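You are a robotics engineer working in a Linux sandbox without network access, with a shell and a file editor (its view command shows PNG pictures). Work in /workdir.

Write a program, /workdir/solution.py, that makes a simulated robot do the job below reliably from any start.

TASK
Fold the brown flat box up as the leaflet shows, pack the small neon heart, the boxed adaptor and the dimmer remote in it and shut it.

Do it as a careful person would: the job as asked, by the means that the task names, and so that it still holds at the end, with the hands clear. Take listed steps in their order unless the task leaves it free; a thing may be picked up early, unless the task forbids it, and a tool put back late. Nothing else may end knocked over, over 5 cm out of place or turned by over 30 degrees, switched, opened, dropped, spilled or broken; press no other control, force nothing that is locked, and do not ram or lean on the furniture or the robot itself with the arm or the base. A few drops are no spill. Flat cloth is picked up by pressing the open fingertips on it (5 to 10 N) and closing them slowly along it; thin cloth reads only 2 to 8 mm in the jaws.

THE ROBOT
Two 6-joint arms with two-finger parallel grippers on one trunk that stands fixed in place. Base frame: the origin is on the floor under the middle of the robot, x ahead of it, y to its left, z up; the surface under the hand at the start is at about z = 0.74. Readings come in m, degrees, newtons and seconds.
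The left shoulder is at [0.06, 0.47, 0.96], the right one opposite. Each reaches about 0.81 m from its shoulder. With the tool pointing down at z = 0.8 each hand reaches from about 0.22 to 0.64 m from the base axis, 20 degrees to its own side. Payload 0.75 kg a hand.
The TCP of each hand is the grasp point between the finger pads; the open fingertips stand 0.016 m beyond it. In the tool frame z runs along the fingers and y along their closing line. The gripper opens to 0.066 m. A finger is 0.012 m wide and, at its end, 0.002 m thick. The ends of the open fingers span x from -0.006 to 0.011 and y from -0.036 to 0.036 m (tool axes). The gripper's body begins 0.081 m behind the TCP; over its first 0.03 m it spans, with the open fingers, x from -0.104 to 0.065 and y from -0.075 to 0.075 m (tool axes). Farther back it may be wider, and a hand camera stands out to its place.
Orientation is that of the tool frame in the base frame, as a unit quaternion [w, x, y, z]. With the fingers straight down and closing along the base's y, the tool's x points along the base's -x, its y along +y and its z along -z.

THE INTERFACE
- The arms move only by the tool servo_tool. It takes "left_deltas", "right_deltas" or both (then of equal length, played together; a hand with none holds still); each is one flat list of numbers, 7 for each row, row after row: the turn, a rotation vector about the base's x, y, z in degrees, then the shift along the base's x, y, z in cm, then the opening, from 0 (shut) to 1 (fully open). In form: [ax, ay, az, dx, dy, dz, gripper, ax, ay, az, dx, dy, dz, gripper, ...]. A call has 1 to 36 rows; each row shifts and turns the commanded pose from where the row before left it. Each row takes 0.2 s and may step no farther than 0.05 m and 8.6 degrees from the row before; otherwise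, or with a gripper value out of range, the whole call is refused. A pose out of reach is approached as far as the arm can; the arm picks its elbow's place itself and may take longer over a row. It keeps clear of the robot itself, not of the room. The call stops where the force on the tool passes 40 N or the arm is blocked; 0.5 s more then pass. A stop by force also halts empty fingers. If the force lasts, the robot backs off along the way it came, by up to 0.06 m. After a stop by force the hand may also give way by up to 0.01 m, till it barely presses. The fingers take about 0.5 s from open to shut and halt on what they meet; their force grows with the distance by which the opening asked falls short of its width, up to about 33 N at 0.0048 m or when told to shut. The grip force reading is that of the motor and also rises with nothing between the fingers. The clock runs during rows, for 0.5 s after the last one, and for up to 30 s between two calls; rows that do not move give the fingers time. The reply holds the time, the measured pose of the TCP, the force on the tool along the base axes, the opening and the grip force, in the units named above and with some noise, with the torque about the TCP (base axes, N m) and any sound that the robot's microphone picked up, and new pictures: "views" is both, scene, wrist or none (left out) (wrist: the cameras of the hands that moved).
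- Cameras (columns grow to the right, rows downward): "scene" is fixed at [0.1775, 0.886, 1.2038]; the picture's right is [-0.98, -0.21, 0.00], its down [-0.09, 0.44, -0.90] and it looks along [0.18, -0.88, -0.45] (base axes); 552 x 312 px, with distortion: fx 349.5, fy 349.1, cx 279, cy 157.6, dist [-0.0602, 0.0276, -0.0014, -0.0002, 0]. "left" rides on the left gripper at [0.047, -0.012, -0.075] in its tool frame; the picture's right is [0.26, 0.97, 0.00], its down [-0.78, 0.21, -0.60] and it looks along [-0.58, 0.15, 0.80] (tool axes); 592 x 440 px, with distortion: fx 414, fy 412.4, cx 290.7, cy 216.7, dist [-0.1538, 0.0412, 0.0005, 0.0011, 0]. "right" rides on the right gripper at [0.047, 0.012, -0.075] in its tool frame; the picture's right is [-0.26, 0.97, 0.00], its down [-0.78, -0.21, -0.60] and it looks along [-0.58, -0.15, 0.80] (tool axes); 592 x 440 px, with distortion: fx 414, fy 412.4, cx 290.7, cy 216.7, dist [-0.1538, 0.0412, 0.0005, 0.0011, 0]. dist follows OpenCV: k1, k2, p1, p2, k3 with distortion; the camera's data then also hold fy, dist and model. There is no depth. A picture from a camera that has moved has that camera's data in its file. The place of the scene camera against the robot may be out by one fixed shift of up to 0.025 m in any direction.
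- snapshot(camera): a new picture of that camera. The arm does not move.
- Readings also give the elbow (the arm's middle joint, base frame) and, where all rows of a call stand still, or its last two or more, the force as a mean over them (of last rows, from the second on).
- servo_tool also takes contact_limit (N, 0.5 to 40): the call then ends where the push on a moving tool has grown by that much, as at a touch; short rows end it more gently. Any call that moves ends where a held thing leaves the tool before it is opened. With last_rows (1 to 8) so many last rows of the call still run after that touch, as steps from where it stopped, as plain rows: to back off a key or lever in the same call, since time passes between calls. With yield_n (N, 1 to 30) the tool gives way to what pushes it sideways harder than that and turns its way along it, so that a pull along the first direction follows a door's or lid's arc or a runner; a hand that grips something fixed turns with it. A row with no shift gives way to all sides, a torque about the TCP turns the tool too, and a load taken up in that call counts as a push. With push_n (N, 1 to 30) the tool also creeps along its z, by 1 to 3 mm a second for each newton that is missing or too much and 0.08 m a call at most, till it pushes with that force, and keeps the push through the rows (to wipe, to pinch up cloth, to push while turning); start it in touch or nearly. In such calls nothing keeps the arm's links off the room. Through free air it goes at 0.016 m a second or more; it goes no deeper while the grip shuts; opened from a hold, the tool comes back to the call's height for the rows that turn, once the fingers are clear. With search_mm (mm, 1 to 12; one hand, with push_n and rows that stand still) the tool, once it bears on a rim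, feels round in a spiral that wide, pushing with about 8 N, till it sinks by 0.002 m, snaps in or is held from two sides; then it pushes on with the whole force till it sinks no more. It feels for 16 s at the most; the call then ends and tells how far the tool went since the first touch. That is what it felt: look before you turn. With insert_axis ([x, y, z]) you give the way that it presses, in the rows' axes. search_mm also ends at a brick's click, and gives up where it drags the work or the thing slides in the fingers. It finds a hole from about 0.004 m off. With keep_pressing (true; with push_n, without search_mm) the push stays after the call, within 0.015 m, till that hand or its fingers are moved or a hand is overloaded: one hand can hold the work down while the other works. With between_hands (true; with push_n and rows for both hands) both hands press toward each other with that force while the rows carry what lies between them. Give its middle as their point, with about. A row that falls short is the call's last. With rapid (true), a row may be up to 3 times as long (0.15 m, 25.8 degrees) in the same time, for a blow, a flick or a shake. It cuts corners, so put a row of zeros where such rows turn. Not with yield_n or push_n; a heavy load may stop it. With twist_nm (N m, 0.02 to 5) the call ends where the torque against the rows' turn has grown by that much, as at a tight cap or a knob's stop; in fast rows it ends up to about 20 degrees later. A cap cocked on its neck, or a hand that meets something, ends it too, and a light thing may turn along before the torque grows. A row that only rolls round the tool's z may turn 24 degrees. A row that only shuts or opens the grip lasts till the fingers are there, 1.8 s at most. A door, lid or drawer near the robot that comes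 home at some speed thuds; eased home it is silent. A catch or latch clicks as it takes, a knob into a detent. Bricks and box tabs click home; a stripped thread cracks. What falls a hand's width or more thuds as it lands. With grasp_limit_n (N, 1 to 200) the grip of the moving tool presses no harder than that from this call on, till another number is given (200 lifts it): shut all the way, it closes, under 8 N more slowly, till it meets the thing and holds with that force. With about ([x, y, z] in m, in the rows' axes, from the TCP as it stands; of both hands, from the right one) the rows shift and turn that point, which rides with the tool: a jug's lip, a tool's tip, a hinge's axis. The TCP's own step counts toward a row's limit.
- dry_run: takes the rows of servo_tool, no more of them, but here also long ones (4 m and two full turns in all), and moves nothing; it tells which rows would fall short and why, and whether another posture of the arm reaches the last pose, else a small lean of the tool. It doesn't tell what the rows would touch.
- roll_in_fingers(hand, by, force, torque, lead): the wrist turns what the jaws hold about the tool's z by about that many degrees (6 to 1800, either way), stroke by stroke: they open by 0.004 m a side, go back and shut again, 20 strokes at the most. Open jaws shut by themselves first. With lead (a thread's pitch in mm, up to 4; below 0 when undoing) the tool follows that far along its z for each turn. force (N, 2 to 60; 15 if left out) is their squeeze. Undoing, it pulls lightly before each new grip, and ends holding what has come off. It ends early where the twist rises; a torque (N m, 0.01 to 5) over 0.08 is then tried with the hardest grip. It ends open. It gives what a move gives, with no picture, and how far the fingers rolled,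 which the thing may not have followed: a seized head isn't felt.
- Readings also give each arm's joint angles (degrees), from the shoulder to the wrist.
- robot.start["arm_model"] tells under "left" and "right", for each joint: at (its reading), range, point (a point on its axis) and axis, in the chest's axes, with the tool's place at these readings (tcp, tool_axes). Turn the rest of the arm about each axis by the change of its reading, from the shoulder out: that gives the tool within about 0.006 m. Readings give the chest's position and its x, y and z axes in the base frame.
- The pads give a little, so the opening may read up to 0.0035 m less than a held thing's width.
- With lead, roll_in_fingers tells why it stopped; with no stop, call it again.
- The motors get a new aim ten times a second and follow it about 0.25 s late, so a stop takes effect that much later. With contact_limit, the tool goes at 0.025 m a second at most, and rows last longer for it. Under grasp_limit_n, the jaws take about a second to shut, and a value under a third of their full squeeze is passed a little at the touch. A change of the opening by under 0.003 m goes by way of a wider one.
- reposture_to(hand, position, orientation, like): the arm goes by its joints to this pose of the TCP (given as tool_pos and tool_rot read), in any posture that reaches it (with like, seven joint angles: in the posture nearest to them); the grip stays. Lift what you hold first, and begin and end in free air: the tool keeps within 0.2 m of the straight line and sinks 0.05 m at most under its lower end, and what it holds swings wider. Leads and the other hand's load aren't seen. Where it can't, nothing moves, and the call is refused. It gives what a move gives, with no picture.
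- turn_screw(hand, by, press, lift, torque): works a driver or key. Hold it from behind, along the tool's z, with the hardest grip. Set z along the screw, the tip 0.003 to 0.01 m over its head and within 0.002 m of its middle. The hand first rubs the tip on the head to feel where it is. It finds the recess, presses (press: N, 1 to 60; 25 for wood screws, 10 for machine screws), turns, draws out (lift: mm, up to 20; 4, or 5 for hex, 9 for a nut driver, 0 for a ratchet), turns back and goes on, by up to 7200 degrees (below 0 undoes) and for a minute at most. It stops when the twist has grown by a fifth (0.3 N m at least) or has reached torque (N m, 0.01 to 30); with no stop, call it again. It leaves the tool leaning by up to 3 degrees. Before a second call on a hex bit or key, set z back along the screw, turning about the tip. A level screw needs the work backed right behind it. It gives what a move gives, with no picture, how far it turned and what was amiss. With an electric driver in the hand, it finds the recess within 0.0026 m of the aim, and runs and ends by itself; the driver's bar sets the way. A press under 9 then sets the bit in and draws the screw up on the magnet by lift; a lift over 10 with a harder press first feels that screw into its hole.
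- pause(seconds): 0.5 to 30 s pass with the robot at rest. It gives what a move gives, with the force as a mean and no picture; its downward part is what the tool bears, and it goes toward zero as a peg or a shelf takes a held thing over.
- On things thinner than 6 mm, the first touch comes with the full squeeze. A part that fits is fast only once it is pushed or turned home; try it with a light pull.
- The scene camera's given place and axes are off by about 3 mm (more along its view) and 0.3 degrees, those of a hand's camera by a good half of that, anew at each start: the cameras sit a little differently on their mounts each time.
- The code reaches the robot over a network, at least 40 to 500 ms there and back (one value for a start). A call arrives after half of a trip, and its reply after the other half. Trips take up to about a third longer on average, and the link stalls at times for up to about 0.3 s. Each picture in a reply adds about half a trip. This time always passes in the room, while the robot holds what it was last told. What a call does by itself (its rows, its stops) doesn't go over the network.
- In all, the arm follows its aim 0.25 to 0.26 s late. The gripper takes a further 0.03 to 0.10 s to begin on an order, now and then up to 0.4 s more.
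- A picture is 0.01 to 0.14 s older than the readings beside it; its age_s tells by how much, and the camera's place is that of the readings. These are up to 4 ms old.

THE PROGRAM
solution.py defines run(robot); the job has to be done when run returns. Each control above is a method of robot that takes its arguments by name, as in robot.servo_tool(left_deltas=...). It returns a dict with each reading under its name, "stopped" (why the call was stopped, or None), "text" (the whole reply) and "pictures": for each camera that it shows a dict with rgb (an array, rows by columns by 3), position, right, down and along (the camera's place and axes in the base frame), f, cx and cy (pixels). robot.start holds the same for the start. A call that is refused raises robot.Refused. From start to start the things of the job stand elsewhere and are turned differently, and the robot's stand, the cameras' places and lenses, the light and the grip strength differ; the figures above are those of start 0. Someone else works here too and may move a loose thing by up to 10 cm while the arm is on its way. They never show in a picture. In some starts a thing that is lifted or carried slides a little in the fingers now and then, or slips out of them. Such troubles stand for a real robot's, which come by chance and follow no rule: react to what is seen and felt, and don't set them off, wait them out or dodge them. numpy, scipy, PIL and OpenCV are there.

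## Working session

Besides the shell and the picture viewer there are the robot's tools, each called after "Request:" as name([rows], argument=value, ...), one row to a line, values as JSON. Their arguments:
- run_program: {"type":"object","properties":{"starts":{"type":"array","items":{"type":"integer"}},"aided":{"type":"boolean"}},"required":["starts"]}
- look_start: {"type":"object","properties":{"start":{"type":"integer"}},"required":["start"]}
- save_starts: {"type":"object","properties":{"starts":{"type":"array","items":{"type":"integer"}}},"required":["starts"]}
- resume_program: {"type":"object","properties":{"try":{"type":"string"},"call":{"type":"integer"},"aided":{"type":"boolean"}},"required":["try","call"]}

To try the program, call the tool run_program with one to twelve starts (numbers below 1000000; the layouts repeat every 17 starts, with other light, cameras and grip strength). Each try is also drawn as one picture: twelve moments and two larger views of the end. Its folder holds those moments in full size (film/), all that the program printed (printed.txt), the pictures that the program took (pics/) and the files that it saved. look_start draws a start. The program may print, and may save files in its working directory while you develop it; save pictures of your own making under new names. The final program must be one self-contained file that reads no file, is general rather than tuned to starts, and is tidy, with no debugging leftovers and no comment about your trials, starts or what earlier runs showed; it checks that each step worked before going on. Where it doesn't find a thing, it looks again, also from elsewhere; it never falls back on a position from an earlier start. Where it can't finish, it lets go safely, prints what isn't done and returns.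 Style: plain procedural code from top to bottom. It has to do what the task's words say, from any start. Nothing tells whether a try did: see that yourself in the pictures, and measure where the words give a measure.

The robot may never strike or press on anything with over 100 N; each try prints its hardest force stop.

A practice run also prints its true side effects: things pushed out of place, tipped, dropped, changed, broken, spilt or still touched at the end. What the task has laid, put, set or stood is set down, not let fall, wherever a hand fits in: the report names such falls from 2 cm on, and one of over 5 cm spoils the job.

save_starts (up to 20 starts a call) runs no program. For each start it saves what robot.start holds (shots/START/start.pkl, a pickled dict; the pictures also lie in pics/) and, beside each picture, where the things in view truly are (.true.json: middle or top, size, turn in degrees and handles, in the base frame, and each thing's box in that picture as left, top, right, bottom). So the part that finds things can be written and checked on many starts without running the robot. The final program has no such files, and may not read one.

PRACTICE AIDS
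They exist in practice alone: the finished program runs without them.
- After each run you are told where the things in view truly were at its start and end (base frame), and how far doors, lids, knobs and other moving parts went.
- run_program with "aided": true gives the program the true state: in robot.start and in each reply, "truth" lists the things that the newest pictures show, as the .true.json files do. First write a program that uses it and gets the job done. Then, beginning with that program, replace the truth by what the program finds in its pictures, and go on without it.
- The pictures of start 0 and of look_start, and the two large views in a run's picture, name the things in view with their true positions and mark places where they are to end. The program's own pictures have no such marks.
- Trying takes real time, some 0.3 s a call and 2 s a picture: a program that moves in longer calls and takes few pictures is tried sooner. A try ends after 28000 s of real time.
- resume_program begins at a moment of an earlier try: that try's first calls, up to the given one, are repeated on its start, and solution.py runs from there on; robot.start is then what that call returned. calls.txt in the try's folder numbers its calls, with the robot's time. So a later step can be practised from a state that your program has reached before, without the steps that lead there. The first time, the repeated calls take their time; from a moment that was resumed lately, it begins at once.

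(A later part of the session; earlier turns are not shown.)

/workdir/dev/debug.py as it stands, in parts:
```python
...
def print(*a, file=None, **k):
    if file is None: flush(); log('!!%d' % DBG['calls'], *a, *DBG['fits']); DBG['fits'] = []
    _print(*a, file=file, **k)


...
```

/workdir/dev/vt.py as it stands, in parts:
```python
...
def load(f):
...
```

Request:
run_program(starts=[9,12,15,16,1,7], aided=true)

```text
start 9: the program ran to its end; ended at 927 s after 462 calls; force stops 0; side effects: none; picture: runs/073_start9/film.png
truly, at the start (base frame, m): brown flat box middle [0.329, 0.088, 0.741], turned -21.0 degrees; small neon heart middle [0.499, -0.189, 0.749], turned -158.0 degrees; brown flat box inside top [0.33, 0.09, 0.743], turned -21.0 degrees; boxed adaptor middle [0.4, -0.228, 0.752], turned -95.0 degrees; dimmer remote middle [0.284, -0.241, 0.748], turned 80.0 degrees; brown flat box right side middle [0.444, 0.044, 0.741], turned to 0.0 degrees (shut 90.0, open 0.0); brown flat box front wall middle [0.29, -0.013, 0.741], turned to -0.0 degrees (shut 90.0, open 0.0); brown flat box back wall middle [0.368, 0.189, 0.741], turned to -0.0 degrees (shut 90.0, open 0.0); brown flat box wall top middle [0.28, -0.041, 0.741], turned to -0.0 degrees (shut 90.0, open 0.0); brown flat box left side middle [0.214, 0.132, 0.741], turned to 0.0 degrees (shut 90.0, open 0.0); brown flat box right front ear middle [0.406, -0.056, 0.741], turned to -0.0 degrees (shut 90.0, open 0.0); brown flat box right back ear middle [0.483, 0.145, 0.741], turned to 0.0 degrees (shut 90.0, open 0.0); brown flat box inner wall middle [0.269, -0.068, 0.741], turned to -0.0 degrees (shut 90.0, open 0.0); brown flat box left back ear middle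 [0.253, 0.233, 0.741], turned to 0.0 degrees (shut 90.0, open 0.0); brown flat box lid middle [0.405, 0.286, 0.741], turned to 0.0 degrees (shut 90.0, open 0.0); brown flat box right lid wing middle [0.511, 0.249, 0.741], turned to 0.0 degrees (shut 90.0, open 0.0)
truly, at the end (base frame, m): brown flat box middle [0.359, 0.062, 0.741], turned 1.0 degrees; small neon heart middle [0.331, 0.1, 0.752], turned -89.0 degrees; boxed adaptor middle [0.4, 0.065, 0.755], turned -89.0 degrees; brown flat box wall top middle [0.36, -0.017, 0.795], turned to 88.6 degrees (shut 90.0, open 0.0); slotted deck middle [0.425, -0.45, 0.773], turned -90.0 degrees; brown flat box front wall middle [0.361, -0.02, 0.768], turned to 89.5 degrees (shut 90.0, open 0.0); pink light bar middle [0.29, -0.455, 0.749], turned -90.0 degrees; deck rest middle [0.425, -0.45, 0.75], turned -90.0 degrees; brown flat box inner wall middle [0.36, -0.013, 0.769], turned to 90.7 degrees (shut 90.0, open 0.0); brown flat box lid flap middle [0.36, -0.008, 0.772], turned to 87.2 degrees (shut 90.0, open 0.0); green light bar middle [0.245, -0.455, 0.749], turned -90.0 degrees; brown flat box right front ear middle [0.428, -0.016, 0.768], turned to 89.6 degrees (shut 90.0, open 0.0); brown flat box back wall middle [0.358, 0.144, 0.768], turned to 87.6 degrees (shut 90.0, open 0.0); brown flat box left back ear middle [0.291, 0.139, 0.768], turned to 89.4 degrees (shut 90.0, open 0.0); brown flat box right back ear middle [0.426, 0.141, 0.768], turned to 89.4 degrees (shut 90.0, open 0.0); brown flat box lid middle [0.359, 0.069, 0.794], turned to 92.5 degrees (shut 90.0, open 0.0)
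truly, parts that move: brown flat box right side turns from 90 (shut) to 0 (open) degrees: 0 at the start, 0 to 140.8 on the way, 89.3 at the end; brown flat box front wall turns from 90 (shut) to 0 (open) degrees: -0 at the start, -2.4 to 90.5 on the way, 89.5 at the end; brown flat box back wall turns from 90 (shut) to 0 (open) degrees: -0 at the start, -1.9 to 90.5 on the way, 87.6 at the end; brown flat box wall top turns from 90 (shut) to 0 (open) degrees: -0 at the start, -0.2 to 97.7 on the way, 88.6 at the end; brown flat box left side turns from 90 (shut) to 0 (open) degrees: 0 at the start, 0 to 143.1 on the way, 89.3 at the end; brown flat box right front ear turns from 90 (shut) to 0 (open) degrees: -0 at the start, -9.5 to 145 on the way, 89.6 at the end; brown flat box right back ear turns from 90 (shut) to 0 (open) degrees: 0 at the start, -9.7 to 142.7 on the way, 89.4 at the end; brown flat box inner wall turns from 90 (shut) to 0 (open) degrees: -0 at the start, -0 to 109.6 on the way, 90.7 at the end
Once more, because the neon heart is not where it was

start 12: the program ran to its end; ended at 1032 s after 531 calls; force stops 0; side effects: none; picture: runs/073_start12/film.png
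truly, at the start (base frame, m): brown flat box middle [0.386, 0.145, 0.741], turned 23.0 degrees; small neon heart middle [0.584, -0.079, 0.749], turned 102.0 degrees; brown flat box inside top [0.385, 0.147, 0.743], turned 23.0 degrees; boxed adaptor middle [0.425, -0.161, 0.752], turned -47.0 degrees; dimmer remote middle [0.263, -0.097, 0.748], turned 23.0 degrees; pink light bar middle [0.34, -0.355, 0.749], turned -90.0 degrees; slotted deck middle [0.475, -0.35, 0.773], turned -90.0 degrees; green light bar middle [0.295, -0.355, 0.749], turned -90.0 degrees; deck rest middle [0.475, -0.35, 0.75], turned -90.0 degrees; brown flat box left front ear middle [0.316, -0.002, 0.741], turned to -0.0 degrees (shut 90.0, open 0.0); brown flat box inner wall middle [0.452, -0.008, 0.741], turned to -0.0 degrees (shut 90.0, open 0.0); blue light bar middle [0.25, -0.355, 0.749], turned -90.0 degrees; brown flat box wall top middle [0.441, 0.018, 0.741], turned to -0.0 degrees (shut 90.0, open 0.0); brown flat box left side middle [0.273, 0.096, 0.741], turned to 0.0 degrees (shut 90.0, open 0.0); brown flat box front wall middle [0.429, 0.046, 0.741], turned to -0.0 degrees (shut 90.0, open 0.0); brown flat box back wall middle [0.343, 0.245, 0.741], turned to -0.0 degrees (shut 90.0, open 0.0)
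truly, at the end (base frame, m): brown flat box middle [0.359, 0.066, 0.741], turned -1.0 degrees; small neon heart middle [0.329, 0.106, 0.752], turned 88.0 degrees; boxed adaptor middle [0.396, 0.066, 0.755], turned 88.0 degrees; pink light bar middle [0.34, -0.355, 0.749], turned -90.0 degrees; green light bar middle [0.295, -0.355, 0.749], turned -90.0 degrees; blue light bar middle [0.25, -0.355, 0.749], turned -90.0 degrees; slotted deck middle [0.475, -0.35, 0.773], turned -90.0 degrees; deck rest middle [0.475, -0.35, 0.75], turned -90.0 degrees; brown flat box wall top middle [0.357, -0.012, 0.794], turned to 92.1 degrees (shut 90.0, open 0.0); brown flat box front wall middle [0.357, -0.015, 0.768], turned to 89.5 degrees (shut 90.0, open 0.0); brown flat box inner wall middle [0.357, -0.008, 0.768], turned to 87.1 degrees (shut 90.0, open 0.0); brown flat box lid flap middle [0.357, -0.004, 0.772], turned to 87.1 degrees (shut 90.0, open 0.0); brown flat box right front ear middle [0.425, -0.013, 0.768], turned to 89.6 degrees (shut 90.0, open 0.0); brown flat box back wall middle [0.361, 0.149, 0.768], turned to 87.6 degrees (shut 90.0, open 0.0); thumb nut middle [0.26, -0.485, 0.747], turned 90.0 degrees; brown flat box left back ear middle [0.293, 0.146, 0.768], turned to 89.5 degrees (shut 90.0, open 0.0)
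truly, parts that move: brown flat box left front ear turns from 90 (shut) to 0 (open) degrees: -0 at the start, -11.5 to 147.6 on the way, 89.6 at the end; brown flat box inner wall turns from 90 (shut) to 0 (open) degrees: -0 at the start, -0 to 109.6 on the way, 87.1 at the end; brown flat box wall top turns from 90 (shut) to 0 (open) degrees: -0 at the start, -0.1 to 97.9 on the way, 92.1 at the end; brown flat box left side turns from 90 (shut) to 0 (open) degrees: 0 at the start, 0 to 141.7 on the way, 89.5 at the end; brown flat box front wall turns from 90 (shut) to 0 (open) degrees: -0 at the start, -3.9 to 90.6 on the way, 89.5 at the end; brown flat box back wall turns from 90 (shut) to 0 (open) degrees: -0 at the start, -1.7 to 90.5 on the way, 87.6 at the end; brown flat box left back ear turns from 90 (shut) to 0 (open) degrees: 0 at the start, -11.7 to 147.7 on the way, 89.5 at the end; brown flat box right side turns from 90 (shut) to 0 (open) degrees: 0 at the start, 0 to 141.9 on the way, 89.5 at the end
Once more, because the right hand has landed on something
Once more, because the neon heart is not where it was

start 15: the program ran to its end; ended at 896 s after 483 calls; force stops 0; side effects: none; picture: runs/073_start15/film.png
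truly, at the start (base frame, m): brown flat box middle [0.35, 0.262, 0.741], turned -14.0 degrees; small neon heart middle [0.524, -0.05, 0.749], turned 124.0 degrees; brown flat box inside top [0.351, 0.263, 0.743], turned -14.0 degrees; boxed adaptor middle [0.392, -0.11, 0.752], turned -176.0 degrees; dimmer remote middle [0.316, -0.011, 0.748], turned -84.0 degrees; brown flat box inner wall middle [0.311, 0.099, 0.741], turned to -0.0 degrees (shut 90.0, open 0.0); brown flat box wall top middle [0.318, 0.127, 0.741], turned to -0.0 degrees (shut 90.0, open 0.0); brown flat box back wall middle [0.376, 0.367, 0.741], turned to -0.0 degrees (shut 90.0, open 0.0); brown flat box right front ear middle [0.444, 0.128, 0.741], turned to -0.0 degrees (shut 90.0, open 0.0); brown flat box front wall middle [0.325, 0.156, 0.741], turned to -0.0 degrees (shut 90.0, open 0.0); brown flat box left side middle [0.231, 0.291, 0.741], turned to 0.0 degrees (shut 90.0, open 0.0); slotted deck middle [0.425, -0.3, 0.773], turned -90.0 degrees; brown flat box right side middle [0.47, 0.232, 0.741], turned to 0.0 degrees (shut 90.0, open 0.0); brown flat box left back ear middle [0.256, 0.395, 0.741], turned to 0.0 degrees (shut 90.0, open 0.0); brown flat box right back ear middle [0.495, 0.337, 0.741], turned to 0.0 degrees (shut 90.0, open 0.0); deck rest middle [0.425, -0.3, 0.75], turned -90.0 degrees
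truly, at the end (base frame, m): brown flat box middle [0.358, 0.071, 0.741], turned 1.0 degrees; small neon heart middle [0.331, 0.109, 0.752], turned 91.0 degrees; boxed adaptor middle [0.396, 0.073, 0.755], turned -88.0 degrees; slotted deck middle [0.425, -0.3, 0.773], turned -90.0 degrees; pink light bar middle [0.29, -0.305, 0.749], turned -90.0 degrees; deck rest middle [0.425, -0.3, 0.75], turned -90.0 degrees; green light bar middle [0.245, -0.305, 0.749], turned -90.0 degrees; brown flat box wall top middle [0.359, -0.008, 0.795], turned to 88.1 degrees (shut 90.0, open 0.0); brown flat box front wall middle [0.359, -0.011, 0.768], turned to 89.5 degrees (shut 90.0, open 0.0); brown flat box inner wall middle [0.359, -0.005, 0.769], turned to 92.3 degrees (shut 90.0, open 0.0); brown flat box lid flap middle [0.359, 0.0, 0.767], turned to 84.2 degrees (shut 90.0, open 0.0); brown flat box right front ear middle [0.426, -0.007, 0.768], turned to 89.6 degrees (shut 90.0, open 0.0); brown flat box back wall middle [0.356, 0.153, 0.768], turned to 87.7 degrees (shut 90.0, open 0.0); brown flat box left back ear middle [0.289, 0.148, 0.768], turned to 89.5 degrees (shut 90.0, open 0.0); brown flat box right back ear middle [0.424, 0.15, 0.768], turned to 89.5 degrees (shut 90.0, open 0.0); brown flat box lid middle [0.357, 0.078, 0.792], turned to 94.3 degrees (shut 90.0, open 0.0)
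truly, parts that move: brown flat box inner wall turns from 90 (shut) to 0 (open) degrees: -0 at the start, -0 to 109.6 on the way, 92.3 at the end; brown flat box wall top turns from 90 (shut) to 0 (open) degrees: -0 at the start, -0.1 to 98.1 on the way, 88.1 at the end; brown flat box back wall turns from 90 (shut) to 0 (open) degrees: -0 at the start, -1.7 to 90.5 on the way, 87.7 at the end; brown flat box right front ear turns from 90 (shut) to 0 (open) degrees: -0 at the start, -10.9 to 145.5 on the way, 89.6 at the end; brown flat box front wall turns from 90 (shut) to 0 (open) degrees: -0 at the start, -1.5 to 91.4 on the way, 89.5 at the end; brown flat box left side turns from 90 (shut) to 0 (open) degrees: 0 at the start, 0 to 142.6 on the way, 89.6 at the end; brown flat box right side turns from 90 (shut) to 0 (open) degrees: 0 at the start, 0 to 141.4 on the way, 89.6 at the end; brown flat box left back ear turns from 90 (shut) to 0 (open) degrees: 0 at the start, -13.7 to 147.9 on the way, 89.5 at the end

start 16: the program ran to its end; ended at 961 s after 498 calls; force stops 0; side effects: none; picture: runs/073_start16/film.png
truly, at the start (base frame, m): brown flat box middle [0.352, 0.135, 0.741], turned -5.0 degrees; small neon heart middle [0.608, -0.166, 0.749], turned 160.0 degrees; brown flat box inside top [0.353, 0.136, 0.743], turned -5.0 degrees; boxed adaptor middle [0.422, -0.121, 0.752], turned 12.0 degrees; dimmer remote middle [0.319, -0.109, 0.748], turned -68.0 degrees; brown flat box back wall middle [0.362, 0.243, 0.741], turned to -0.0 degrees (shut 90.0, open 0.0); brown flat box right side middle [0.475, 0.124, 0.741], turned to 0.0 degrees (shut 90.0, open 0.0); brown flat box right back ear middle [0.485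, 0.231, 0.741], turned to 0.0 degrees (shut 90.0, open 0.0); brown flat box left side middle [0.23, 0.146, 0.741], turned to 0.0 degrees (shut 90.0, open 0.0); brown flat box left back ear middle [0.24, 0.253, 0.741], turned to 0.0 degrees (shut 90.0, open 0.0); brown flat box front wall middle [0.343, 0.027, 0.741], turned to -0.0 degrees (shut 90.0, open 0.0); brown flat box inner wall middle [0.337, -0.032, 0.741], turned to -0.0 degrees (shut 90.0, open 0.0); brown flat box lid middle [0.371, 0.345, 0.741], turned to 0.0 degrees (shut 90.0, open 0.0); brown flat box wall top middle [0.34, -0.003, 0.741], turned to -0.0 degrees (shut 90.0, open 0.0); brown flat box right front ear middle [0.465, 0.016, 0.741], turned to -0.0 degrees (shut 90.0, open 0.0); brown flat box right lid wing middle [0.484, 0.338, 0.741], turned to 0.0 degrees (shut 90.0, open 0.0)
truly, at the end (base frame, m): brown flat box middle [0.352, 0.081, 0.741], turned -2.0 degrees; boxed adaptor middle [0.392, 0.087, 0.755], turned 88.0 degrees; slotted deck middle [0.516, -0.293, 0.773], turned -105.0 degrees; pink light bar middle [0.29, -0.405, 0.749], turned -90.0 degrees; deck rest middle [0.512, -0.302, 0.75], turned -103.0 degrees; green light bar middle [0.245, -0.405, 0.749], turned -90.0 degrees; brown flat box wall top middle [0.35, 0.003, 0.795], turned to 89.4 degrees (shut 90.0, open 0.0); brown flat box back wall middle [0.355, 0.164, 0.768], turned to 87.6 degrees (shut 90.0, open 0.0); brown flat box inner wall middle [0.35, 0.007, 0.768], turned to 89.8 degrees (shut 90.0, open 0.0); brown flat box left back ear middle [0.287, 0.162, 0.768], turned to 89.5 degrees (shut 90.0, open 0.0); brown flat box lid flap middle [0.35, 0.011, 0.773], turned to 87.4 degrees (shut 90.0, open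 0.0); brown flat box right front ear middle [0.417, 0.001, 0.768], turned to 89.6 degrees (shut 90.0, open 0.0); brown flat box right back ear middle [0.422, 0.158, 0.768], turned to 89.5 degrees (shut 90.0, open 0.0); brown flat box lid middle [0.353, 0.089, 0.795], turned to 92.3 degrees (shut 90.0, open 0.0); brown flat box left lid wing middle [0.26, 0.088, 0.774], turned to 88.0 degrees (shut 90.0, open 0.0); brown flat box left side middle [0.256, 0.084, 0.768], turned to 89.3 degrees (shut 90.0, open 0.0)
truly, parts that move: brown flat box back wall turns from 90 (shut) to 0 (open) degrees: -0 at the start, -1.7 to 90.5 on the way, 87.6 at the end; brown flat box right side turns from 90 (shut) to 0 (open) degrees: 0 at the start, 0 to 141.5 on the way, 89.3 at the end; brown flat box right back ear turns from 90 (shut) to 0 (open) degrees: 0 at the start, -11.3 to 143.1 on the way, 89.5 at the end; brown flat box left side turns from 90 (shut) to 0 (open) degrees: 0 at the start, 0 to 142.5 on the way, 89.3 at the end; brown flat box left back ear turns from 90 (shut) to 0 (open) degrees: 0 at the start, -13.5 to 147.9 on the way, 89.5 at the end; brown flat box front wall turns from 90 (shut) to 0 (open) degrees: -0 at the start, -3.2 to 90.5 on the way, 89.5 at the end; brown flat box inner wall turns from 90 (shut) to 0 (open) degrees: -0 at the start, -0 to 109.6 on the way, 89.8 at the end; brown flat box lid turns from 90 (shut) to 0 (open) degrees: 0 at the start, -4.2 to 92.3 on the way, 92.3 at the end

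start 1: the program ran to its end; ended at 1123 s after 593 calls; force stops 0; side effects: none; picture: runs/073_start1/film.png
truly, at the start (base frame, m): brown flat box middle [0.327, 0.14, 0.741], turned -3.0 degrees; small neon heart middle [0.603, -0.098, 0.749], turned -126.0 degrees; brown flat box inside top [0.327, 0.142, 0.743], turned -3.0 degrees; boxed adaptor middle [0.449, -0.095, 0.752], turned -95.0 degrees; dimmer remote middle [0.349, -0.185, 0.748], turned 143.0 degrees; brown flat box right back ear middle [0.455, 0.241, 0.741], turned to 0.0 degrees (shut 90.0, open 0.0); brown flat box back wall middle [0.332, 0.248, 0.741], turned to -0.0 degrees (shut 90.0, open 0.0); brown flat box right side middle [0.45, 0.134, 0.741], turned to 0.0 degrees (shut 90.0, open 0.0); brown flat box right lid wing middle [0.45, 0.349, 0.741], turned to 0.0 degrees (shut 90.0, open 0.0); brown flat box lid middle [0.338, 0.351, 0.741], turned to 0.0 degrees (shut 90.0, open 0.0); brown flat box inner wall middle [0.318, -0.027, 0.741], turned to -0.0 degrees (shut 90.0, open 0.0); brown flat box wall top middle [0.319, 0.002, 0.741], turned to -0.0 degrees (shut 90.0, open 0.0); brown flat box left back ear middle [0.209, 0.254, 0.741], turned to 0.0 degrees (shut 90.0, open 0.0); brown flat box front wall middle [0.321, 0.032, 0.741], turned to -0.0 degrees (shut 90.0, open 0.0); brown flat box right front ear middle [0.444, 0.026, 0.741], turned to -0.0 degrees (shut 90.0, open 0.0); leaflet middle [0.683, 0.296, 0.873], turned -94.0 degrees
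truly, at the end (base frame, m): brown flat box middle [0.339, 0.069, 0.741], turned -3.0 degrees; boxed adaptor middle [0.381, 0.07, 0.755], turned -93.0 degrees; pink light bar middle [0.34, -0.355, 0.749], turned -90.0 degrees; green light bar middle [0.295, -0.355, 0.749], turned -90.0 degrees; blue light bar middle [0.25, -0.355, 0.749], turned -90.0 degrees; slotted deck middle [0.475, -0.35, 0.773], turned -90.0 degrees; deck rest middle [0.475, -0.35, 0.75], turned -90.0 degrees; brown flat box wall top middle [0.336, -0.009, 0.794], turned to 91.3 degrees (shut 90.0, open 0.0); brown flat box inner wall middle [0.336, -0.005, 0.768], turned to 88.2 degrees (shut 90.0, open 0.0); brown flat box back wall middle [0.343, 0.152, 0.768], turned to 87.6 degrees (shut 90.0, open 0.0); brown flat box lid flap middle [0.336, -0.001, 0.771], turned to 86.8 degrees (shut 90.0, open 0.0); brown flat box right front ear middle [0.403, -0.012, 0.768], turned to 89.6 degrees (shut 90.0, open 0.0); thumb nut middle [0.26, -0.485, 0.747], turned 90.0 degrees; brown flat box left back ear middle [0.276, 0.151, 0.768], turned to 89.5 degrees (shut 90.0, open 0.0); brown flat box right back ear middle [0.41, 0.145, 0.768], turned to 89.4 degrees (shut 90.0, open 0.0); brown flat box lid middle [0.34, 0.076, 0.794], turned to 92.7 degrees (shut 90.0, open 0.0)
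truly, parts that move: brown flat box right back ear turns from 90 (shut) to 0 (open) degrees: 0 at the start, -11.5 to 143.1 on the way, 89.4 at the end; brown flat box back wall turns from 90 (shut) to 0 (open) degrees: -0 at the start, -1.6 to 90.5 on the way, 87.6 at the end; brown flat box right side turns from 90 (shut) to 0 (open) degrees: 0 at the start, 0 to 141.6 on the way, 89.4 at the end; brown flat box right lid wing turns from 90 (shut) to 0 (open) degrees: 0 at the start, -0.1 to 148.9 on the way, 88 at the end; brown flat box lid turns from 90 (shut) to 0 (open) degrees: 0 at the start, -4 to 92.7 on the way, 92.7 at the end; brown flat box inner wall turns from 90 (shut) to 0 (open) degrees: -0 at the start, -0 to 108.4 on the way, 88.2 at the end; brown flat box wall top turns from 90 (shut) to 0 (open) degrees: -0 at the start, -0.2 to 98.1 on the way, 91.3 at the end; brown flat box left back ear turns from 90 (shut) to 0 (open) degrees: 0 at the start, -13.2 to 148.1 on the way, 89.5 at the end
Once more, because the inner wall does not come down
Once more, because the neon heart is out of reach
Once more, because the neon heart is out of reach

start 7: the program ran to its end; ended at 1467 s after 721 calls; force stops 1, the hardest at 42 N; side effects: none; picture: runs/073_start7/film.png
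truly, at the start (base frame, m): brown flat box middle [0.524, 0.222, 0.741], turned 4.0 degrees; small neon heart middle [0.595, -0.13, 0.749], turned -83.0 degrees; brown flat box inside top [0.524, 0.223, 0.743], turned 4.0 degrees; boxed adaptor middle [0.461, -0.067, 0.752], turned -85.0 degrees; dimmer remote middle [0.311, -0.088, 0.748], turned 136.0 degrees; brown flat box left side middle [0.401, 0.214, 0.741], turned to 0.0 degrees (shut 90.0, open 0.0); brown flat box left front ear middle [0.408, 0.106, 0.741], turned to -0.0 degrees (shut 90.0, open 0.0); brown flat box left back ear middle [0.394, 0.321, 0.741], turned to 0.0 degrees (shut 90.0, open 0.0); blue light bar middle [0.3, -0.305, 0.749], turned -90.0 degrees; green light bar middle [0.345, -0.305, 0.749], turned -90.0 degrees; pink light bar middle [0.39, -0.305, 0.749], turned -90.0 degrees; brown flat box front wall middle [0.531, 0.114, 0.741], turned to -0.0 degrees (shut 90.0, open 0.0); brown flat box inner wall middle [0.535, 0.054, 0.741], turned to -0.0 degrees (shut 90.0, open 0.0); brown flat box wall top middle [0.533, 0.084, 0.741], turned to -0.0 degrees (shut 90.0, open 0.0); brown flat box back wall middle [0.517, 0.33, 0.741], turned to -0.0 degrees (shut 90.0, open 0.0); brown flat box left lid wing middle [0.398, 0.428, 0.741], turned to 0.0 degrees (shut 90.0, open 0.0)
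truly, at the end (base frame, m): brown flat box middle [0.518, 0.061, 0.741], turned -27.0 degrees; small neon heart middle [0.486, 0.104, 0.752], turned -116.0 degrees; brown flat box inside top [0.519, 0.062, 0.743], turned -27.0 degrees; boxed adaptor middle [0.451, -0.079, 0.752], turned -75.0 degrees; dimmer remote middle [0.311, -0.088, 0.748], turned 136.0 degrees; green light bar middle [0.345, -0.305, 0.749], turned -90.0 degrees; blue light bar middle [0.3, -0.305, 0.749], turned -90.0 degrees; pink light bar middle [0.39, -0.305, 0.749], turned -90.0 degrees; brown flat box left lid wing middle [0.516, 0.266, 0.83], turned to 86.1 degrees (shut 90.0, open 0.0); slotted deck middle [0.525, -0.3, 0.773], turned -90.0 degrees; thumb nut middle [0.31, -0.435, 0.747], turned 90.0 degrees; deck rest middle [0.525, -0.3, 0.75], turned -90.0 degrees; brown flat box lid flap middle [0.634, 0.293, 0.873], turned to 49.9 degrees (shut 90.0, open 0.0); brown flat box wall top middle [0.483, -0.01, 0.795], turned to 86.9 degrees (shut 90.0, open 0.0); brown flat box front wall middle [0.481, -0.013, 0.768], turned to 89.5 degrees (shut 90.0, open 0.0); brown flat box inner wall middle [0.484, -0.006, 0.769], turned to 92.3 degrees (shut 90.0, open 0.0)
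truly, parts that move: brown flat box left side turns from 90 (shut) to 0 (open) degrees: 0 at the start, 0 to 142.4 on the way, 89.5 at the end; brown flat box left front ear turns from 90 (shut) to 0 (open) degrees: -0 at the start, -13 to 148.2 on the way, 89.6 at the end; brown flat box left back ear turns from 90 (shut) to 0 (open) degrees: 0 at the start, -13.2 to 148.4 on the way, 86.2 at the end; brown flat box front wall turns from 90 (shut) to 0 (open) degrees: -0 at the start, -1.6 to 90.6 on the way, 89.5 at the end; brown flat box inner wall turns from 90 (shut) to 0 (open) degrees: -0 at the start, -0 to 109.8 on the way, 92.3 at the end; brown flat box wall top turns from 90 (shut) to 0 (open) degrees: -0 at the start, -0.1 to 97.7 on the way, 86.9 at the end; brown flat box back wall turns from 90 (shut) to 0 (open) degrees: -0 at the start, -1.7 to 90.5 on the way, 32.6 at the end; brown flat box left lid wing turns from 90 (shut) to 0 (open) degrees: 0 at the start, 0 to 146.4 on the way, 86.1 at the end
Once more, because the neon heart is not where it was
Once more, because the right hand was stopped (stopped in row 2 (right hand): the force on the tool passed its limit at 42 N (the readings are from after the stop); the commanded pose is now the measured one)
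Once more, because the neon heart is not where it was
Once more, because the neon heart is not where it was
Once more, because the neon heart is not where it was
Once more, because the neon heart is not where it was
Once more, because the neon heart is not where it was
Once more, because the neon heart is not where it was
Once more, because the neon heart is not packed
Once more, because the neon heart is not where it was
Once more, because the neon heart cannot be reached
Once more, because the neon heart cannot be reached
Once more, because the neon heart cannot be reached
Once more, because the neon heart cannot be reached
Once more, because the neon heart cannot be reached
Once more, because the neon heart cannot be reached
Once more, because the neon heart is not packed
Once more, because the neon heart cannot be reached
Once more, because the neon heart cannot be reached
Once more, because the neon heart cannot be reached
Once more, because the neon heart cannot be reached
Once more, because the neon heart cannot be reached
Once more, because the neon heart cannot be reached
Once more, because the neon heart cannot be reached
Once more, because the neon heart cannot be reached
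Once more, because the neon heart cannot be reached
gave up the neon heart is not packed
```

```bash
cd /workdir; dev/sm 073
```

```text
--- runs/073_start1
10 !!260  the inner wall does not come down
17 !!426  the neon heart is out of reach
17 !!440  the neon heart is out of reach
99 T593 end (0.339, 0.069, 0.741, -3.0, 0) back=88 be+=89 be-=90 flap=87 front=90 fre+=90 inner=88 lid=93 top=91
--- runs/073_start12
17 !!417  the right hand has landed on something
17 !!443  the neon heart is not where it was
99 T531 end (0.359, 0.066, 0.741, -1.0, 0) back=88 be+=90 be-=90 flap=87 front=90 fre+=90 inner=87 top=92
--- runs/073_start15
99 T483 end (0.358, 0.071, 0.741, 1.0, 0) back=88 be+=90 be-=90 flap=84 front=90 fre+=90 inner=92 lid=94 top=88
--- runs/073_start16
99 T498 end (0.352, 0.081, 0.741, -2.0, 0) back=88 be+=90 be-=90 flap=87 front=90 fre+=90 inner=90 lid=92 top=89 wing-=88
--- runs/073_start7
17 !!414  the neon heart is not where it was
17 #430 t851 r [-25.6  47.4  54.3] e[-0.2 14.9 26.3] F[1. 3. 3.] w1.7 N0  stopped in row 2 (right hand): the force on the tool passed its limit at 42 N ; 
17 !!430  the right hand was stopped (stopped in row 2 (right hand): the force on the tool passed its limit at 42 N ; )
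17 !!444  the neon heart is not where it was
17 !!456  the neon heart is not where it was
17 !!468  the neon heart is not where it was
17 !!480  the neon heart is not where it was
17 !!492  the neon heart is not where it was
17 !!504  the neon heart is not where it was
17 !!510  the neon heart is not packed
17 !!522  the neon heart is not where it was
17 !!562  the neon heart cannot be reached
17 !!572  the neon heart cannot be reached
17 !!582  the neon heart cannot be reached
--- runs/073_start9
17 !!375  the neon heart is not where it was
99 T462 end (0.359, 0.062, 0.741, 1.0, 0) back=88 be+=89 be-=89 flap=87 front=90 fre+=90 inner=91 lid=92 top=89
```

```bash
cd /workdir
dev/lg 073_start7 '== 17' 32 140; dev/lg 073_start12 '== 17' 26 140;  dev/lg 073_start9 '== 17' 10 140; dev/lg 073_start1/ '== 17' 30 140; grep -h -o '"name": "slotted deck"[^}]*' shots/16/pics/*scene.true.json | cut -c1-120
```

```text
--- runs/073_start7
== 17 371 t753 >> packing the neon heart
L374 t761 (0.348 0.071 -1) e(-4 3 0) r105:0.95
S376  heart 0.81W (0.594 -0.118 277) e(-1 12 0)
S388  heart 0.80W (0.597 -0.130 277) e(2 0 0)
    slide [-28.3  28.3   0. ] 24 [  8.1 -10.9  17.4]
L398 t795 (0.349 0.071 -1) e(-3 3 0) r110:0.96
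S402  heart 0.79W (0.564 -0.098 278) e(-4 8 1)
S404  heart 0.78W (0.566 -0.098 276) e(-2 8 -1)
    jaws 57.1 jaws 57.1 down [ 1.9 -1.8  3.5] 57.1
S414  heart 0.84 (0.317 0.098 270) e(-0 3 1)
!!414  the neon heart is not where it was
L422 t837 (0.347 0.070 -1) e(-4 2 0) r102:0.94
S424  heart 0.72W (0.308 0.118 270) e(-9 23 1)
S426  heart 0.80W (0.323 0.102 268) e(3 1 -1)
#430 t851 r [-25.6  47.4  54.3] e[-0.2 14.9 26.3] F[1. 3. 3.] w1.7 N0  stopped in row 2 (right hand): the force on the tool passed its limit
!!430  the right hand was stopped (stopped in row 2 (right hand): the force on the tool passed its limit at 42 N ; )
L440 t869 (0.409 0.111 -2) e(-1 1 -0) r112:0.92 r178:0.93
S442  heart 0.66W (0.364 0.164 269) e(-9 27 0)
S444  heart 0.68W (0.377 0.139 270) e(4 2 1)
!!444  the neon heart is not where it was
L452 t894 (0.408 0.112 -2) e(-2 2 0) r146:0.84 r146:0.84 r146:0.84
S454  heart 0.66W (0.366 0.164 268) e(-7 26 -1)
S456  heart 0.70W (0.378 0.140 270) e(5 3 1)
!!456  the neon heart is not where it was
L464 t917 (0.408 0.112 -2) e(-2 2 0) r147:0.84 r147:0.84 r147:0.84
S466  heart 0.65W (0.366 0.164 270) e(-7 27 1)
S468  heart 0.69W (0.379 0.142 270) e(6 5 1)
!!468  the neon heart is not where it was
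L476 t940 (0.408 0.112 -2) e(-2 2 0) r149:0.85 r149:0.85 r149:0.85
S478  heart 0.65W (0.366 0.164 270) e(-7 27 1)
S480  heart 0.69W (0.379 0.141 270) e(6 4 1)
!!480  the neon heart is not where it was
--- runs/073_start12
== 17 378 t745 >> packing the neon heart
L381 t752 (0.355 0.083 -1) e(-5 5 0) r140:0.98
S385  heart 0.78W (0.579 -0.073 103) e(-5 6 1)
S397  heart 0.75W (0.581 -0.073 102) e(-3 6 0)
    slide [-40.   0.   0.] 24 [ 5.5  1.6 11.4]
L408 t791 (0.355 0.083 -1) e(-5 5 0) r161:0.99
S412  heart 0.77W (0.540 -0.075 103) e(-5 7 2)
S414  heart 0.78W (0.542 -0.075 102) e(-3 7 1)
!!417  the right hand has landed on something
L427 t821 (0.354 0.082 -1) e(-6 4 0) r151:0.96
S431  heart 0.78W (0.541 -0.074 103) e(-6 7 1)
S433  heart 0.77W (0.542 -0.074 103) e(-5 7 1)
    jaws 57.2 jaws 57.2 down [ 1.2 -2.6  5.2] 57.2
S443  heart 0.84 (0.321 0.115 90) e(-6 8 2)
!!443  the neon heart is not where it was
L451 t862 (0.353 0.081 -1) e(-5 5 0) r152:0.97
S453  heart 0.71W (0.319 0.116 88) e(-8 9 0)
== 18 453 t865 >> packing the boxed adaptor
L455 t869 (0.352 0.081 -1) e(-6 5 0) r153:0.97
S457 daptor 0.74W (0.421 -0.156 313) e(-4 5 0)
S459 daptor 0.77W (0.420 -0.157 314) e(-5 5 1)
    jaws 45.2 jaws 45.2 down [ 1.8 -1.2  4.5] 45.2
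S469 daptor 0.76W (0.394 0.083 88) e(-5 6 0)
== 19 469 t900 >> packing the dimmer remote
L471 t902 (0.354 0.083 -1) e(-7 6 0) r162:0.96
S473 remote 0.63W (0.259 -0.093 23) e(-4 4 0)
--- runs/073_start9
== 17 359 t721 >> packing the neon heart
L362 t728 (0.360 0.075 1) e(-2 -1 -0) r148:0.98
S364  heart 0.78W (0.499 -0.188 202) e(0 2 0)
S366  heart 0.80W (0.500 -0.192 201) e(1 -3 -1)
    jaws 57.1 jaws 57.1 down [ 2.7 -0.9  3.7] 57.1
S375  heart 0.85 (0.330 0.108 271) e(0 2 0)
!!375  the neon heart is not where it was
L383 t766 (0.359 0.075 0) e(-3 -1 -1) r151:0.96
S385  heart 0.71W (0.329 0.116 270) e(-1 10 -1)
== 18 385 t770 >> packing the boxed adaptor
--- runs/073_start1/calls.txt
--- runs/073_start1/ck_00.pkl
--- runs/073_start1/ck_01.pkl
--- runs/073_start1/ck_02.pkl
--- runs/073_start1/ck_03.pkl
--- runs/073_start1/ck_04.pkl
--- runs/073_start1/ck_05.pkl
--- runs/073_start1/ck_06.pkl
--- runs/073_start1/ck_07.pkl
--- runs/073_start1/ck_08.pkl
--- runs/073_start1/ck_09.pkl
--- runs/073_start1/ck_10.pkl
--- runs/073_start1/ck_11.pkl
--- runs/073_start1/ck_12.pkl
--- runs/073_start1/ck_13.pkl
--- runs/073_start1/ck_14.pkl
--- runs/073_start1/ck_15.pkl
--- runs/073_start1/ck_16.pkl
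--- runs/073_start1/ck_17.pkl
--- runs/073_start1/ck_18.pkl
--- runs/073_start1/ck_19.pkl
--- runs/073_start1/ck_20.pkl
--- runs/073_start1/ck_99.pkl
--- runs/073_start1/film
--- runs/073_start1/film.png
--- runs/073_start1/log.txt
--- runs/073_start1/moves.txt
--- runs/073_start1/pic_003.pkl
--- runs/073_start1/pic_005.pkl
--- runs/073_start1/pic_014.pkl
--- runs/073_start1/pic_016.pkl
--- runs/073_start1/pic_018.pkl
--- runs/073_start1/pic_020.pkl
--- runs/073_start1/pic_022.pkl
--- runs/073_start1/pic_024.pkl
--- runs/073_start1/pic_026.pkl
--- runs/073_start1/pic_028.pkl
--- runs/073_start1/pic_030.pkl
--- runs/073_start1/pic_032.pkl
--- runs/073_start1/pic_045.pkl
--- runs/073_start1/pic_061.pkl
--- runs/073_start1/pic_078.pkl
--- runs/073_start1/pic_088.pkl
--- runs/073_start1/pic_090.pkl
--- runs/073_start1/pic_092.pkl
--- runs/073_start1/pic_112.pkl
--- runs/073_start1/pic_129.pkl
--- runs/073_start1/pic_141.pkl
--- runs/073_start1/pic_151.pkl
--- runs/073_start1/pic_153.pkl
--- runs/073_start1/pic_160.pkl
--- runs/073_start1/pic_163.pkl
--- runs/073_start1/pic_165.pkl
--- runs/073_start1/pic_167.pkl
--- runs/073_start1/pic_169.pkl
--- runs/073_start1/pic_171.pkl
--- runs/073_start1/pic_174.pkl
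--- runs/073_start1/pic_192.pkl
--- runs/073_start1/pic_210.pkl
--- runs/073_start1/pic_217.pkl
--- runs/073_start1/pic_233.pkl
--- runs/073_start1/pic_236.pkl
--- runs/073_start1/pic_243.pkl
--- runs/073_start1/pic_245.pkl
--- runs/073_start1/pic_250.pkl
--- runs/073_start1/pic_270.pkl
--- runs/073_start1/pic_275.pkl
--- runs/073_start1/pic_299.pkl
--- runs/073_start1/pic_310.pkl
--- runs/073_start1/pic_329.pkl
--- runs/073_start1/pic_348.pkl
--- runs/073_start1/pic_355.pkl
--- runs/073_start1/pic_358.pkl
--- runs/073_start1/pic_381.pkl
--- runs/073_start1/pic_383.pkl
--- runs/073_start1/pic_393.pkl
--- runs/073_start1/pic_395.pkl
--- runs/073_start1/pic_406.pkl
--- runs/073_start1/pic_408.pkl
--- runs/073_start1/pic_416.pkl
--- runs/073_start1/pic_420.pkl
--- runs/073_start1/pic_422.pkl
--- runs/073_start1/pic_424.pkl
--- runs/073_start1/pic_426.pkl
--- runs/073_start1/pic_434.pkl
--- runs/073_start1/pic_436.pkl
--- runs/073_start1/pic_438.pkl
--- runs/073_start1/pic_440.pkl
--- runs/073_start1/pic_448.pkl
--- runs/073_start1/pic_450.pkl
--- runs/073_start1/pic_452.pkl
--- runs/073_start1/pic_454.pkl
--- runs/073_start1/pic_456.pkl
--- runs/073_start1/pic_458.pkl
--- runs/073_start1/pic_460.pkl
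--- runs/073_start1/pic_462.pkl
--- runs/073_start1/pic_464.pkl
--- runs/073_start1/pic_472.pkl
--- runs/073_start1/pic_474.pkl
--- runs/073_start1/pic_476.pkl
--- runs/073_start1/pic_478.pkl
--- runs/073_start1/pic_480.pkl
--- runs/073_start1/pic_482.pkl
--- runs/073_start1/pic_484.pkl
--- runs/073_start1/pic_486.pkl
--- runs/073_start1/pic_488.pkl
--- runs/073_start1/pic_499.pkl
--- runs/073_start1/pic_501.pkl
--- runs/073_start1/pic_503.pkl
--- runs/073_start1/pic_505.pkl
--- runs/073_start1/pic_516.pkl
--- runs/073_start1/pic_518.pkl
--- runs/073_start1/pic_520.pkl
--- runs/073_start1/pic_522.pkl
--- runs/073_start1/pic_534.pkl
--- runs/073_start1/pic_536.pkl
--- runs/073_start1/pic_538.pkl
--- runs/073_start1/pic_540.pkl
--- runs/073_start1/pic_549.pkl
--- runs/073_start1/pic_552.pkl
--- runs/073_start1/pic_555.pkl
--- runs/073_start1/pic_564.pkl
--- runs/073_start1/pic_577.pkl
--- runs/073_start1/pic_586.pkl
--- runs/073_start1/pics
--- runs/073_start1/printed.txt
--- runs/073_start1/solution.pysed: can't read runs/073_start1/calls.txt/log.txt: Not a directory
sed: can't read runs/073_start1/ck_00.pkl/log.txt: Not a directory
sed: can't read runs/073_start1/ck_01.pkl/log.txt: Not a directory
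sed: can't read runs/073_start1/ck_02.pkl/log.txt: Not a directory
sed: can't read runs/073_start1/ck_03.pkl/log.txt: Not a directory
sed: can't read runs/073_start1/ck_04.pkl/log.txt: Not a directory
sed: can't read runs/073_start1/ck_05.pkl/log.txt: Not a directory
sed: can't read runs/073_start1/ck_06.pkl/log.txt: Not a directory
sed: can't read runs/073_start1/ck_07.pkl/log.txt: Not a directory
sed: can't read runs/073_start1/ck_08.pkl/log.txt: Not a directory
sed: can't read runs/073_start1/ck_09.pkl/log.txt: Not a directory
sed: can't read runs/073_start1/ck_10.pkl/log.txt: Not a directory
sed: can't read runs/073_start1/ck_11.pkl/log.txt: Not a directory
sed: can't read runs/073_start1/ck_12.pkl/log.txt: Not a directory
sed: can't read runs/073_start1/ck_13.pkl/log.txt: Not a directory
sed: can't read runs/073_start1/ck_14.pkl/log.txt: Not a directory
sed: can't read runs/073_start1/ck_15.pkl/log.txt: Not a directory
sed: can't read runs/073_start1/ck_16.pkl/log.txt: Not a directory
sed: can't read runs/073_start1/ck_17.pkl/log.txt: Not a directory
sed: can't read runs/073_start1/ck_18.pkl/log.txt: Not a directory
sed: can't read runs/073_start1/ck_19.pkl/log.txt: Not a directory
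sed: can't read runs/073_start1/ck_20.pkl/log.txt: Not a directory
sed: can't read runs/073_start1/ck_99.pkl/log.txt: Not a directory
sed: can't read runs/073_start1/film/log.txt: No such file or directory
sed: can't read runs/073_start1/film.png/log.txt: Not a directory
sed: can't read runs/073_start1/log.txt/log.txt: Not a directory
sed: can't read runs/073_start1/moves.txt/log.txt: Not a directory
sed: can't read runs/073_start1/pic_003.pkl/log.txt: Not a directory
sed: can't read runs/073_start1/pic_005.pkl/log.txt: Not a directory
sed: can't read runs/073_start1/pic_014.pkl/log.txt: Not a directory
sed: can't read runs/073_start1/pic_016.pkl/log.txt: Not a directory
sed: can't read runs/073_start1/pic_018.pkl/log.txt: Not a directory
sed: can't read runs/073_start1/pic_020.pkl/log.txt: Not a directory
sed: can't read runs/073_start1/pic_022.pkl/log.txt: Not a directory
sed: can't read runs/073_start1/pic_024.pkl/log.txt: Not a directory
sed: can't read runs/073_start1/pic_026.pkl/log.txt: Not a directory
sed: can't read runs/073_start1/pic_028.pkl/log.txt: Not a directory
sed: can't read runs/073_start1/pic_030.pkl/log.txt: Not a directory
sed: can't read runs/073_start1/pic_032.pkl/log.txt: Not a directory
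sed: can't read runs/073_start1/pic_045.pkl/log.txt: Not a directory
sed: can't read runs/073_start1/pic_061.pkl/log.txt: Not a directory
sed: can't read runs/073_start1/pic_078.pkl/log.txt: Not a directory
sed: can't read runs/073_start1/pic_088.pkl/log.txt: Not a directory
sed: can't read runs/073_start1/pic_090.pkl/log.txt: Not a directory
sed: can't read runs/073_start1/pic_092.pkl/log.txt: Not a directory
sed: can't read runs/073_start1/pic_112.pkl/log.txt: Not a directory
sed: can't read runs/073_start1/pic_129.pkl/log.txt: Not a directory
sed: can't read runs/073_start1/pic_141.pkl/log.txt: Not a directory
sed: can't read runs/073_start1/pic_151.pkl/log.txt: Not a directory
sed: can't read runs/073_start1/pic_153.pkl/log.txt: Not a directory
sed: can't read runs/073_start1/pic_160.pkl/log.txt: Not a directory
sed: can't read runs/073_start1/pic_163.pkl/log.txt: Not a directory
sed: can't read runs/073_start1/pic_165.pkl/log.txt: Not a directory
sed: can't read runs/073_start1/pic_167.pkl/log.txt: Not a directory
sed: can't read runs/073_start1/pic_169.pkl/log.txt: Not a directory
sed: can't read runs/073_start1/pic_171.pkl/log.txt: Not a directory
sed: can't read runs/073_start1/pic_174.pkl/log.txt: Not a directory
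sed: can't read runs/073_start1/pic_192.pkl/log.txt: Not a directory
sed: can't read runs/073_start1/pic_210.pkl/log.txt: Not a directory
sed: can't read runs/073_start1/pic_217.pkl/log.txt: Not a directory
sed: can't read runs/073_start1/pic_233.pkl/log.txt: Not a directory
sed: can't read runs/073_start1/pic_236.pkl/log.txt: Not a directory
sed: can't read runs/073_start1/pic_243.pkl/log.txt: Not a directory
sed: can't read runs/073_start1/pic_245.pkl/log.txt: Not a directory
sed: can't read runs/073_start1/pic_250.pkl/log.txt: Not a directory
sed: can't read runs/073_start1/pic_270.pkl/log.txt: Not a directory
sed: can't read runs/073_start1/pic_275.pkl/log.txt: Not a directory
sed: can't read runs/073_start1/pic_299.pkl/log.txt: Not a directory
sed: can't read runs/073_start1/pic_310.pkl/log.txt: Not a directory
sed: can't read runs/073_start1/pic_329.pkl/log.txt: Not a directory
sed: can't read runs/073_start1/pic_348.pkl/log.txt: Not a directory
sed: can't read runs/073_start1/pic_355.pkl/log.txt: Not a directory
sed: can't read runs/073_start1/pic_358.pkl/log.txt: Not a directory
sed: can't read runs/073_start1/pic_381.pkl/log.txt: Not a directory
sed: can't read runs/073_start1/pic_383.pkl/log.txt: Not a directory
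sed: can't read runs/073_start1/pic_393.pkl/log.txt: Not a directory
sed: can't read runs/073_start1/pic_395.pkl/log.txt: Not a directory
sed: can't read runs/073_start1/pic_406.pkl/log.txt: Not a directory
sed: can't read runs/073_start1/pic_408.pkl/log.txt: Not a directory
sed: can't read runs/073_start1/pic_416.pkl/log.txt: Not a directory
sed: can't read runs/073_start1/pic_420.pkl/log.txt: Not a directory
sed: can't read runs/073_start1/pic_422.pkl/log.txt: Not a directory
sed: can't read runs/073_start1/pic_424.pkl/log.txt: Not a directory
sed: can't read runs/073_start1/pic_426.pkl/log.txt: Not a directory
sed: can't read runs/073_start1/pic_434.pkl/log.txt: Not a directory
sed: can't read runs/073_start1/pic_436.pkl/log.txt: Not a directory
sed: can't read runs/073_start1/pic_438.pkl/log.txt: Not a directory
sed: can't read runs/073_start1/pic_440.pkl/log.txt: Not a directory
sed: can't read runs/073_start1/pic_448.pkl/log.txt: Not a directory
sed: can't read runs/073_start1/pic_450.pkl/log.txt: Not a directory
sed: can't read runs/073_start1/pic_452.pkl/log.txt: Not a directory
sed: can't read runs/073_start1/pic_454.pkl/log.txt: Not a directory
sed: can't read runs/073_start1/pic_456.pkl/log.txt: Not a directory
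sed: can't read runs/073_start1/pic_458.pkl/log.txt: Not a directory
sed: can't read runs/073_start1/pic_460.pkl/log.txt: Not a directory
sed: can't read runs/073_start1/pic_462.pkl/log.txt: Not a directory
sed: can't read runs/073_start1/pic_464.pkl/log.txt: Not a directory
sed: can't read runs/073_start1/pic_472.pkl/log.txt: Not a directory
sed: can't read runs/073_start1/pic_474.pkl/log.txt: Not a directory
sed: can't read runs/073_start1/pic_476.pkl/log.txt: Not a directory
sed: can't read runs/073_start1/pic_478.pkl/log.txt: Not a directory
sed: can't read runs/073_start1/pic_480.pkl/log.txt: Not a directory
sed: can't read runs/073_start1/pic_482.pkl/log.txt: Not a directory
sed: can't read runs/073_start1/pic_484.pkl/log.txt: Not a directory
sed: can't read runs/073_start1/pic_486.pkl/log.txt: Not a directory
sed: can't read runs/073_start1/pic_488.pkl/log.txt: Not a directory
sed: can't read runs/073_start1/pic_499.pkl/log.txt: Not a directory
sed: can't read runs/073_start1/pic_501.pkl/log.txt: Not a directory
sed: can't read runs/073_start1/pic_503.pkl/log.txt: Not a directory
sed: can't read runs/073_start1/pic_505.pkl/log.txt: Not a directory
sed: can't read runs/073_start1/pic_516.pkl/log.txt: Not a directory
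sed: can't read runs/073_start1/pic_518.pkl/log.txt: Not a directory
sed: can't read runs/073_start1/pic_520.pkl/log.txt: Not a directory
sed: can't read runs/073_start1/pic_522.pkl/log.txt: Not a directory
sed: can't read runs/073_start1/pic_534.pkl/log.txt: Not a directory
sed: can't read runs/073_start1/pic_536.pkl/log.txt: Not a directory
sed: can't read runs/073_start1/pic_538.pkl/log.txt: Not a directory
sed: can't read runs/073_start1/pic_540.pkl/log.txt: Not a directory
sed: can't read runs/073_start1/pic_549.pkl/log.txt: Not a directory
sed: can't read runs/073_start1/pic_552.pkl/log.txt: Not a directory
sed: can't read runs/073_start1/pic_555.pkl/log.txt: Not a directory
sed: can't read runs/073_start1/pic_564.pkl/log.txt: Not a directory
sed: can't read runs/073_start1/pic_577.pkl/log.txt: Not a directory
sed: can't read runs/073_start1/pic_586.pkl/log.txt: Not a directory
sed: can't read runs/073_start1/pics/log.txt: No such file or directory
sed: can't read runs/073_start1/printed.txt/log.txt: Not a directory
sed: can't read runs/073_start1/solution.py/log.txt: Not a directory
```

```bash
cd /workdir && sed -i 's#for d in runs/\$1\*; do#for d in $(ls -d runs/$1 2>/dev/null || ls -d runs/$1*); do#' dev/lg dev/sm
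dev/lg 073_start1 '== 17' 34 130;  dev/lg 073_start1 '== 10' 12 130; python3 - <<'E'
import json
t=json.load(open('/workdir/shots/16/pics/000_scene.true.json')) if 0 else None
import glob
for f in glob.glob('/workdir/shots/16/**/*.true.json',recursive=True):
    d=json.load(open(f)); d=d['things'] if isinstance(d,dict) else d
    print([(a['name'],a['centre']) for a in d if 'deck' in a['name']])
E
```

```text
--- runs/073_start1
== 17 417 t814 >> packing the neon heart
L420 t822 (0.348 0.092 -1) e(4 7 0) r144:0.99
S422  heart 0.47 (0.609 -0.082 235) e(6 16 1)
S424  heart 0.81W (0.610 -0.085 235) e(7 13 1)
S426  heart 0.76W (0.615 -0.084 233) e(12 14 -1)
!!426  the neon heart is out of reach
L434 t844 (0.348 0.092 -1) e(4 7 0) r146:0.97
S436  heart 0.41 (0.609 -0.081 235) e(6 17 1)
S438  heart 0.82W (0.610 -0.085 235) e(7 13 1)
S440  heart 0.76W (0.615 -0.084 233) e(12 14 -1)
!!440  the neon heart is out of reach
L448 t866 (0.348 0.092 -1) e(4 7 0) r146:0.98
S450  heart 0.40 (0.609 -0.081 235) e(6 17 1)
S452  heart 0.81W (0.610 -0.086 235) e(7 12 1)
S464  heart 0.62W (0.616 -0.088 235) e(13 10 1)
    slide [10.4 38.6  0. ] 34 [ 8.3 -1.  13.5]
L472 t900 (0.348 0.092 -1) e(4 7 0) r159:0.98
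S476  heart 0.80W (0.625 -0.056 234) e(7 13 2)
S488  heart 0.60W (0.632 -0.058 234) e(14 11 2)
    slide [-28.3  28.3   0. ] 34 [ 8.2 -1.8 13.7]
L499 t939 (0.348 0.092 -1) e(4 7 0) r160:0.99
S503  heart 0.81W (0.587 -0.032 233) e(6 13 1)
S505  heart 0.67W (0.595 -0.032 232) e(14 13 0)
    jaws 57.1 jaws 57.1 down [ 3.8 -1.2  4. ] 57.1
S516  heart 0.82W (0.319 0.122 270) e(6 11 1)
== 18 516 t968 >> packing the boxed adaptor
L518 t970 (0.347 0.092 -1) e(3 7 0) r155:0.99
S520 daptor 0.78W (0.454 -0.082 266) e(5 13 1)
S522 daptor 0.77W (0.457 -0.086 265) e(8 9 0)
    jaws 45.4 jaws 45.1 down [3.1 1.  4.4] 45.1
S534 daptor 0.77W (0.392 0.097 270) e(5 9 1)
== 19 534 t996 >> packing the dimmer remote
L536 t998 (0.348 0.092 -1) e(3 7 0) r159:0.99
S538 remote 0.78W (0.353 -0.174 323) e(5 11 0)
--- runs/073_start1
== 10 243 t437 >> locking the front wall
L245 t438 (0.355 0.086 -0) e(5 5 1) l104:0.97
    jaws 1.9
L250 t450 (0.354 0.084 -1) e(3 5 0) r151:1.00
#254 t460 r [  9.  -74.6  15.1] e[-1.  -0.1 -1.5] F[1. 3. 1.] w24.1 N4 stopped in row 2 (right hand): the held thing left the tool
    jaws 19.7 jaws 18.9 jaws 17.8 jaws 17.2 jaws 16.6
!!260  the inner wall does not come down
L270 t489 (0.353 0.074 0) e(4 4 1) inner=63/54 l123:0.99
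    jaws 1.9
L275 t500 (0.353 0.072 -0) e(4 4 1) r142:1.00
    jaws 8.4
T284 drawn (0.348, 0.062, 0.742, -3.0, 0) front=90 fre+=90 fre-=90 inner=106 side+=88 side-=90 top=75
[]
[]
[]
```

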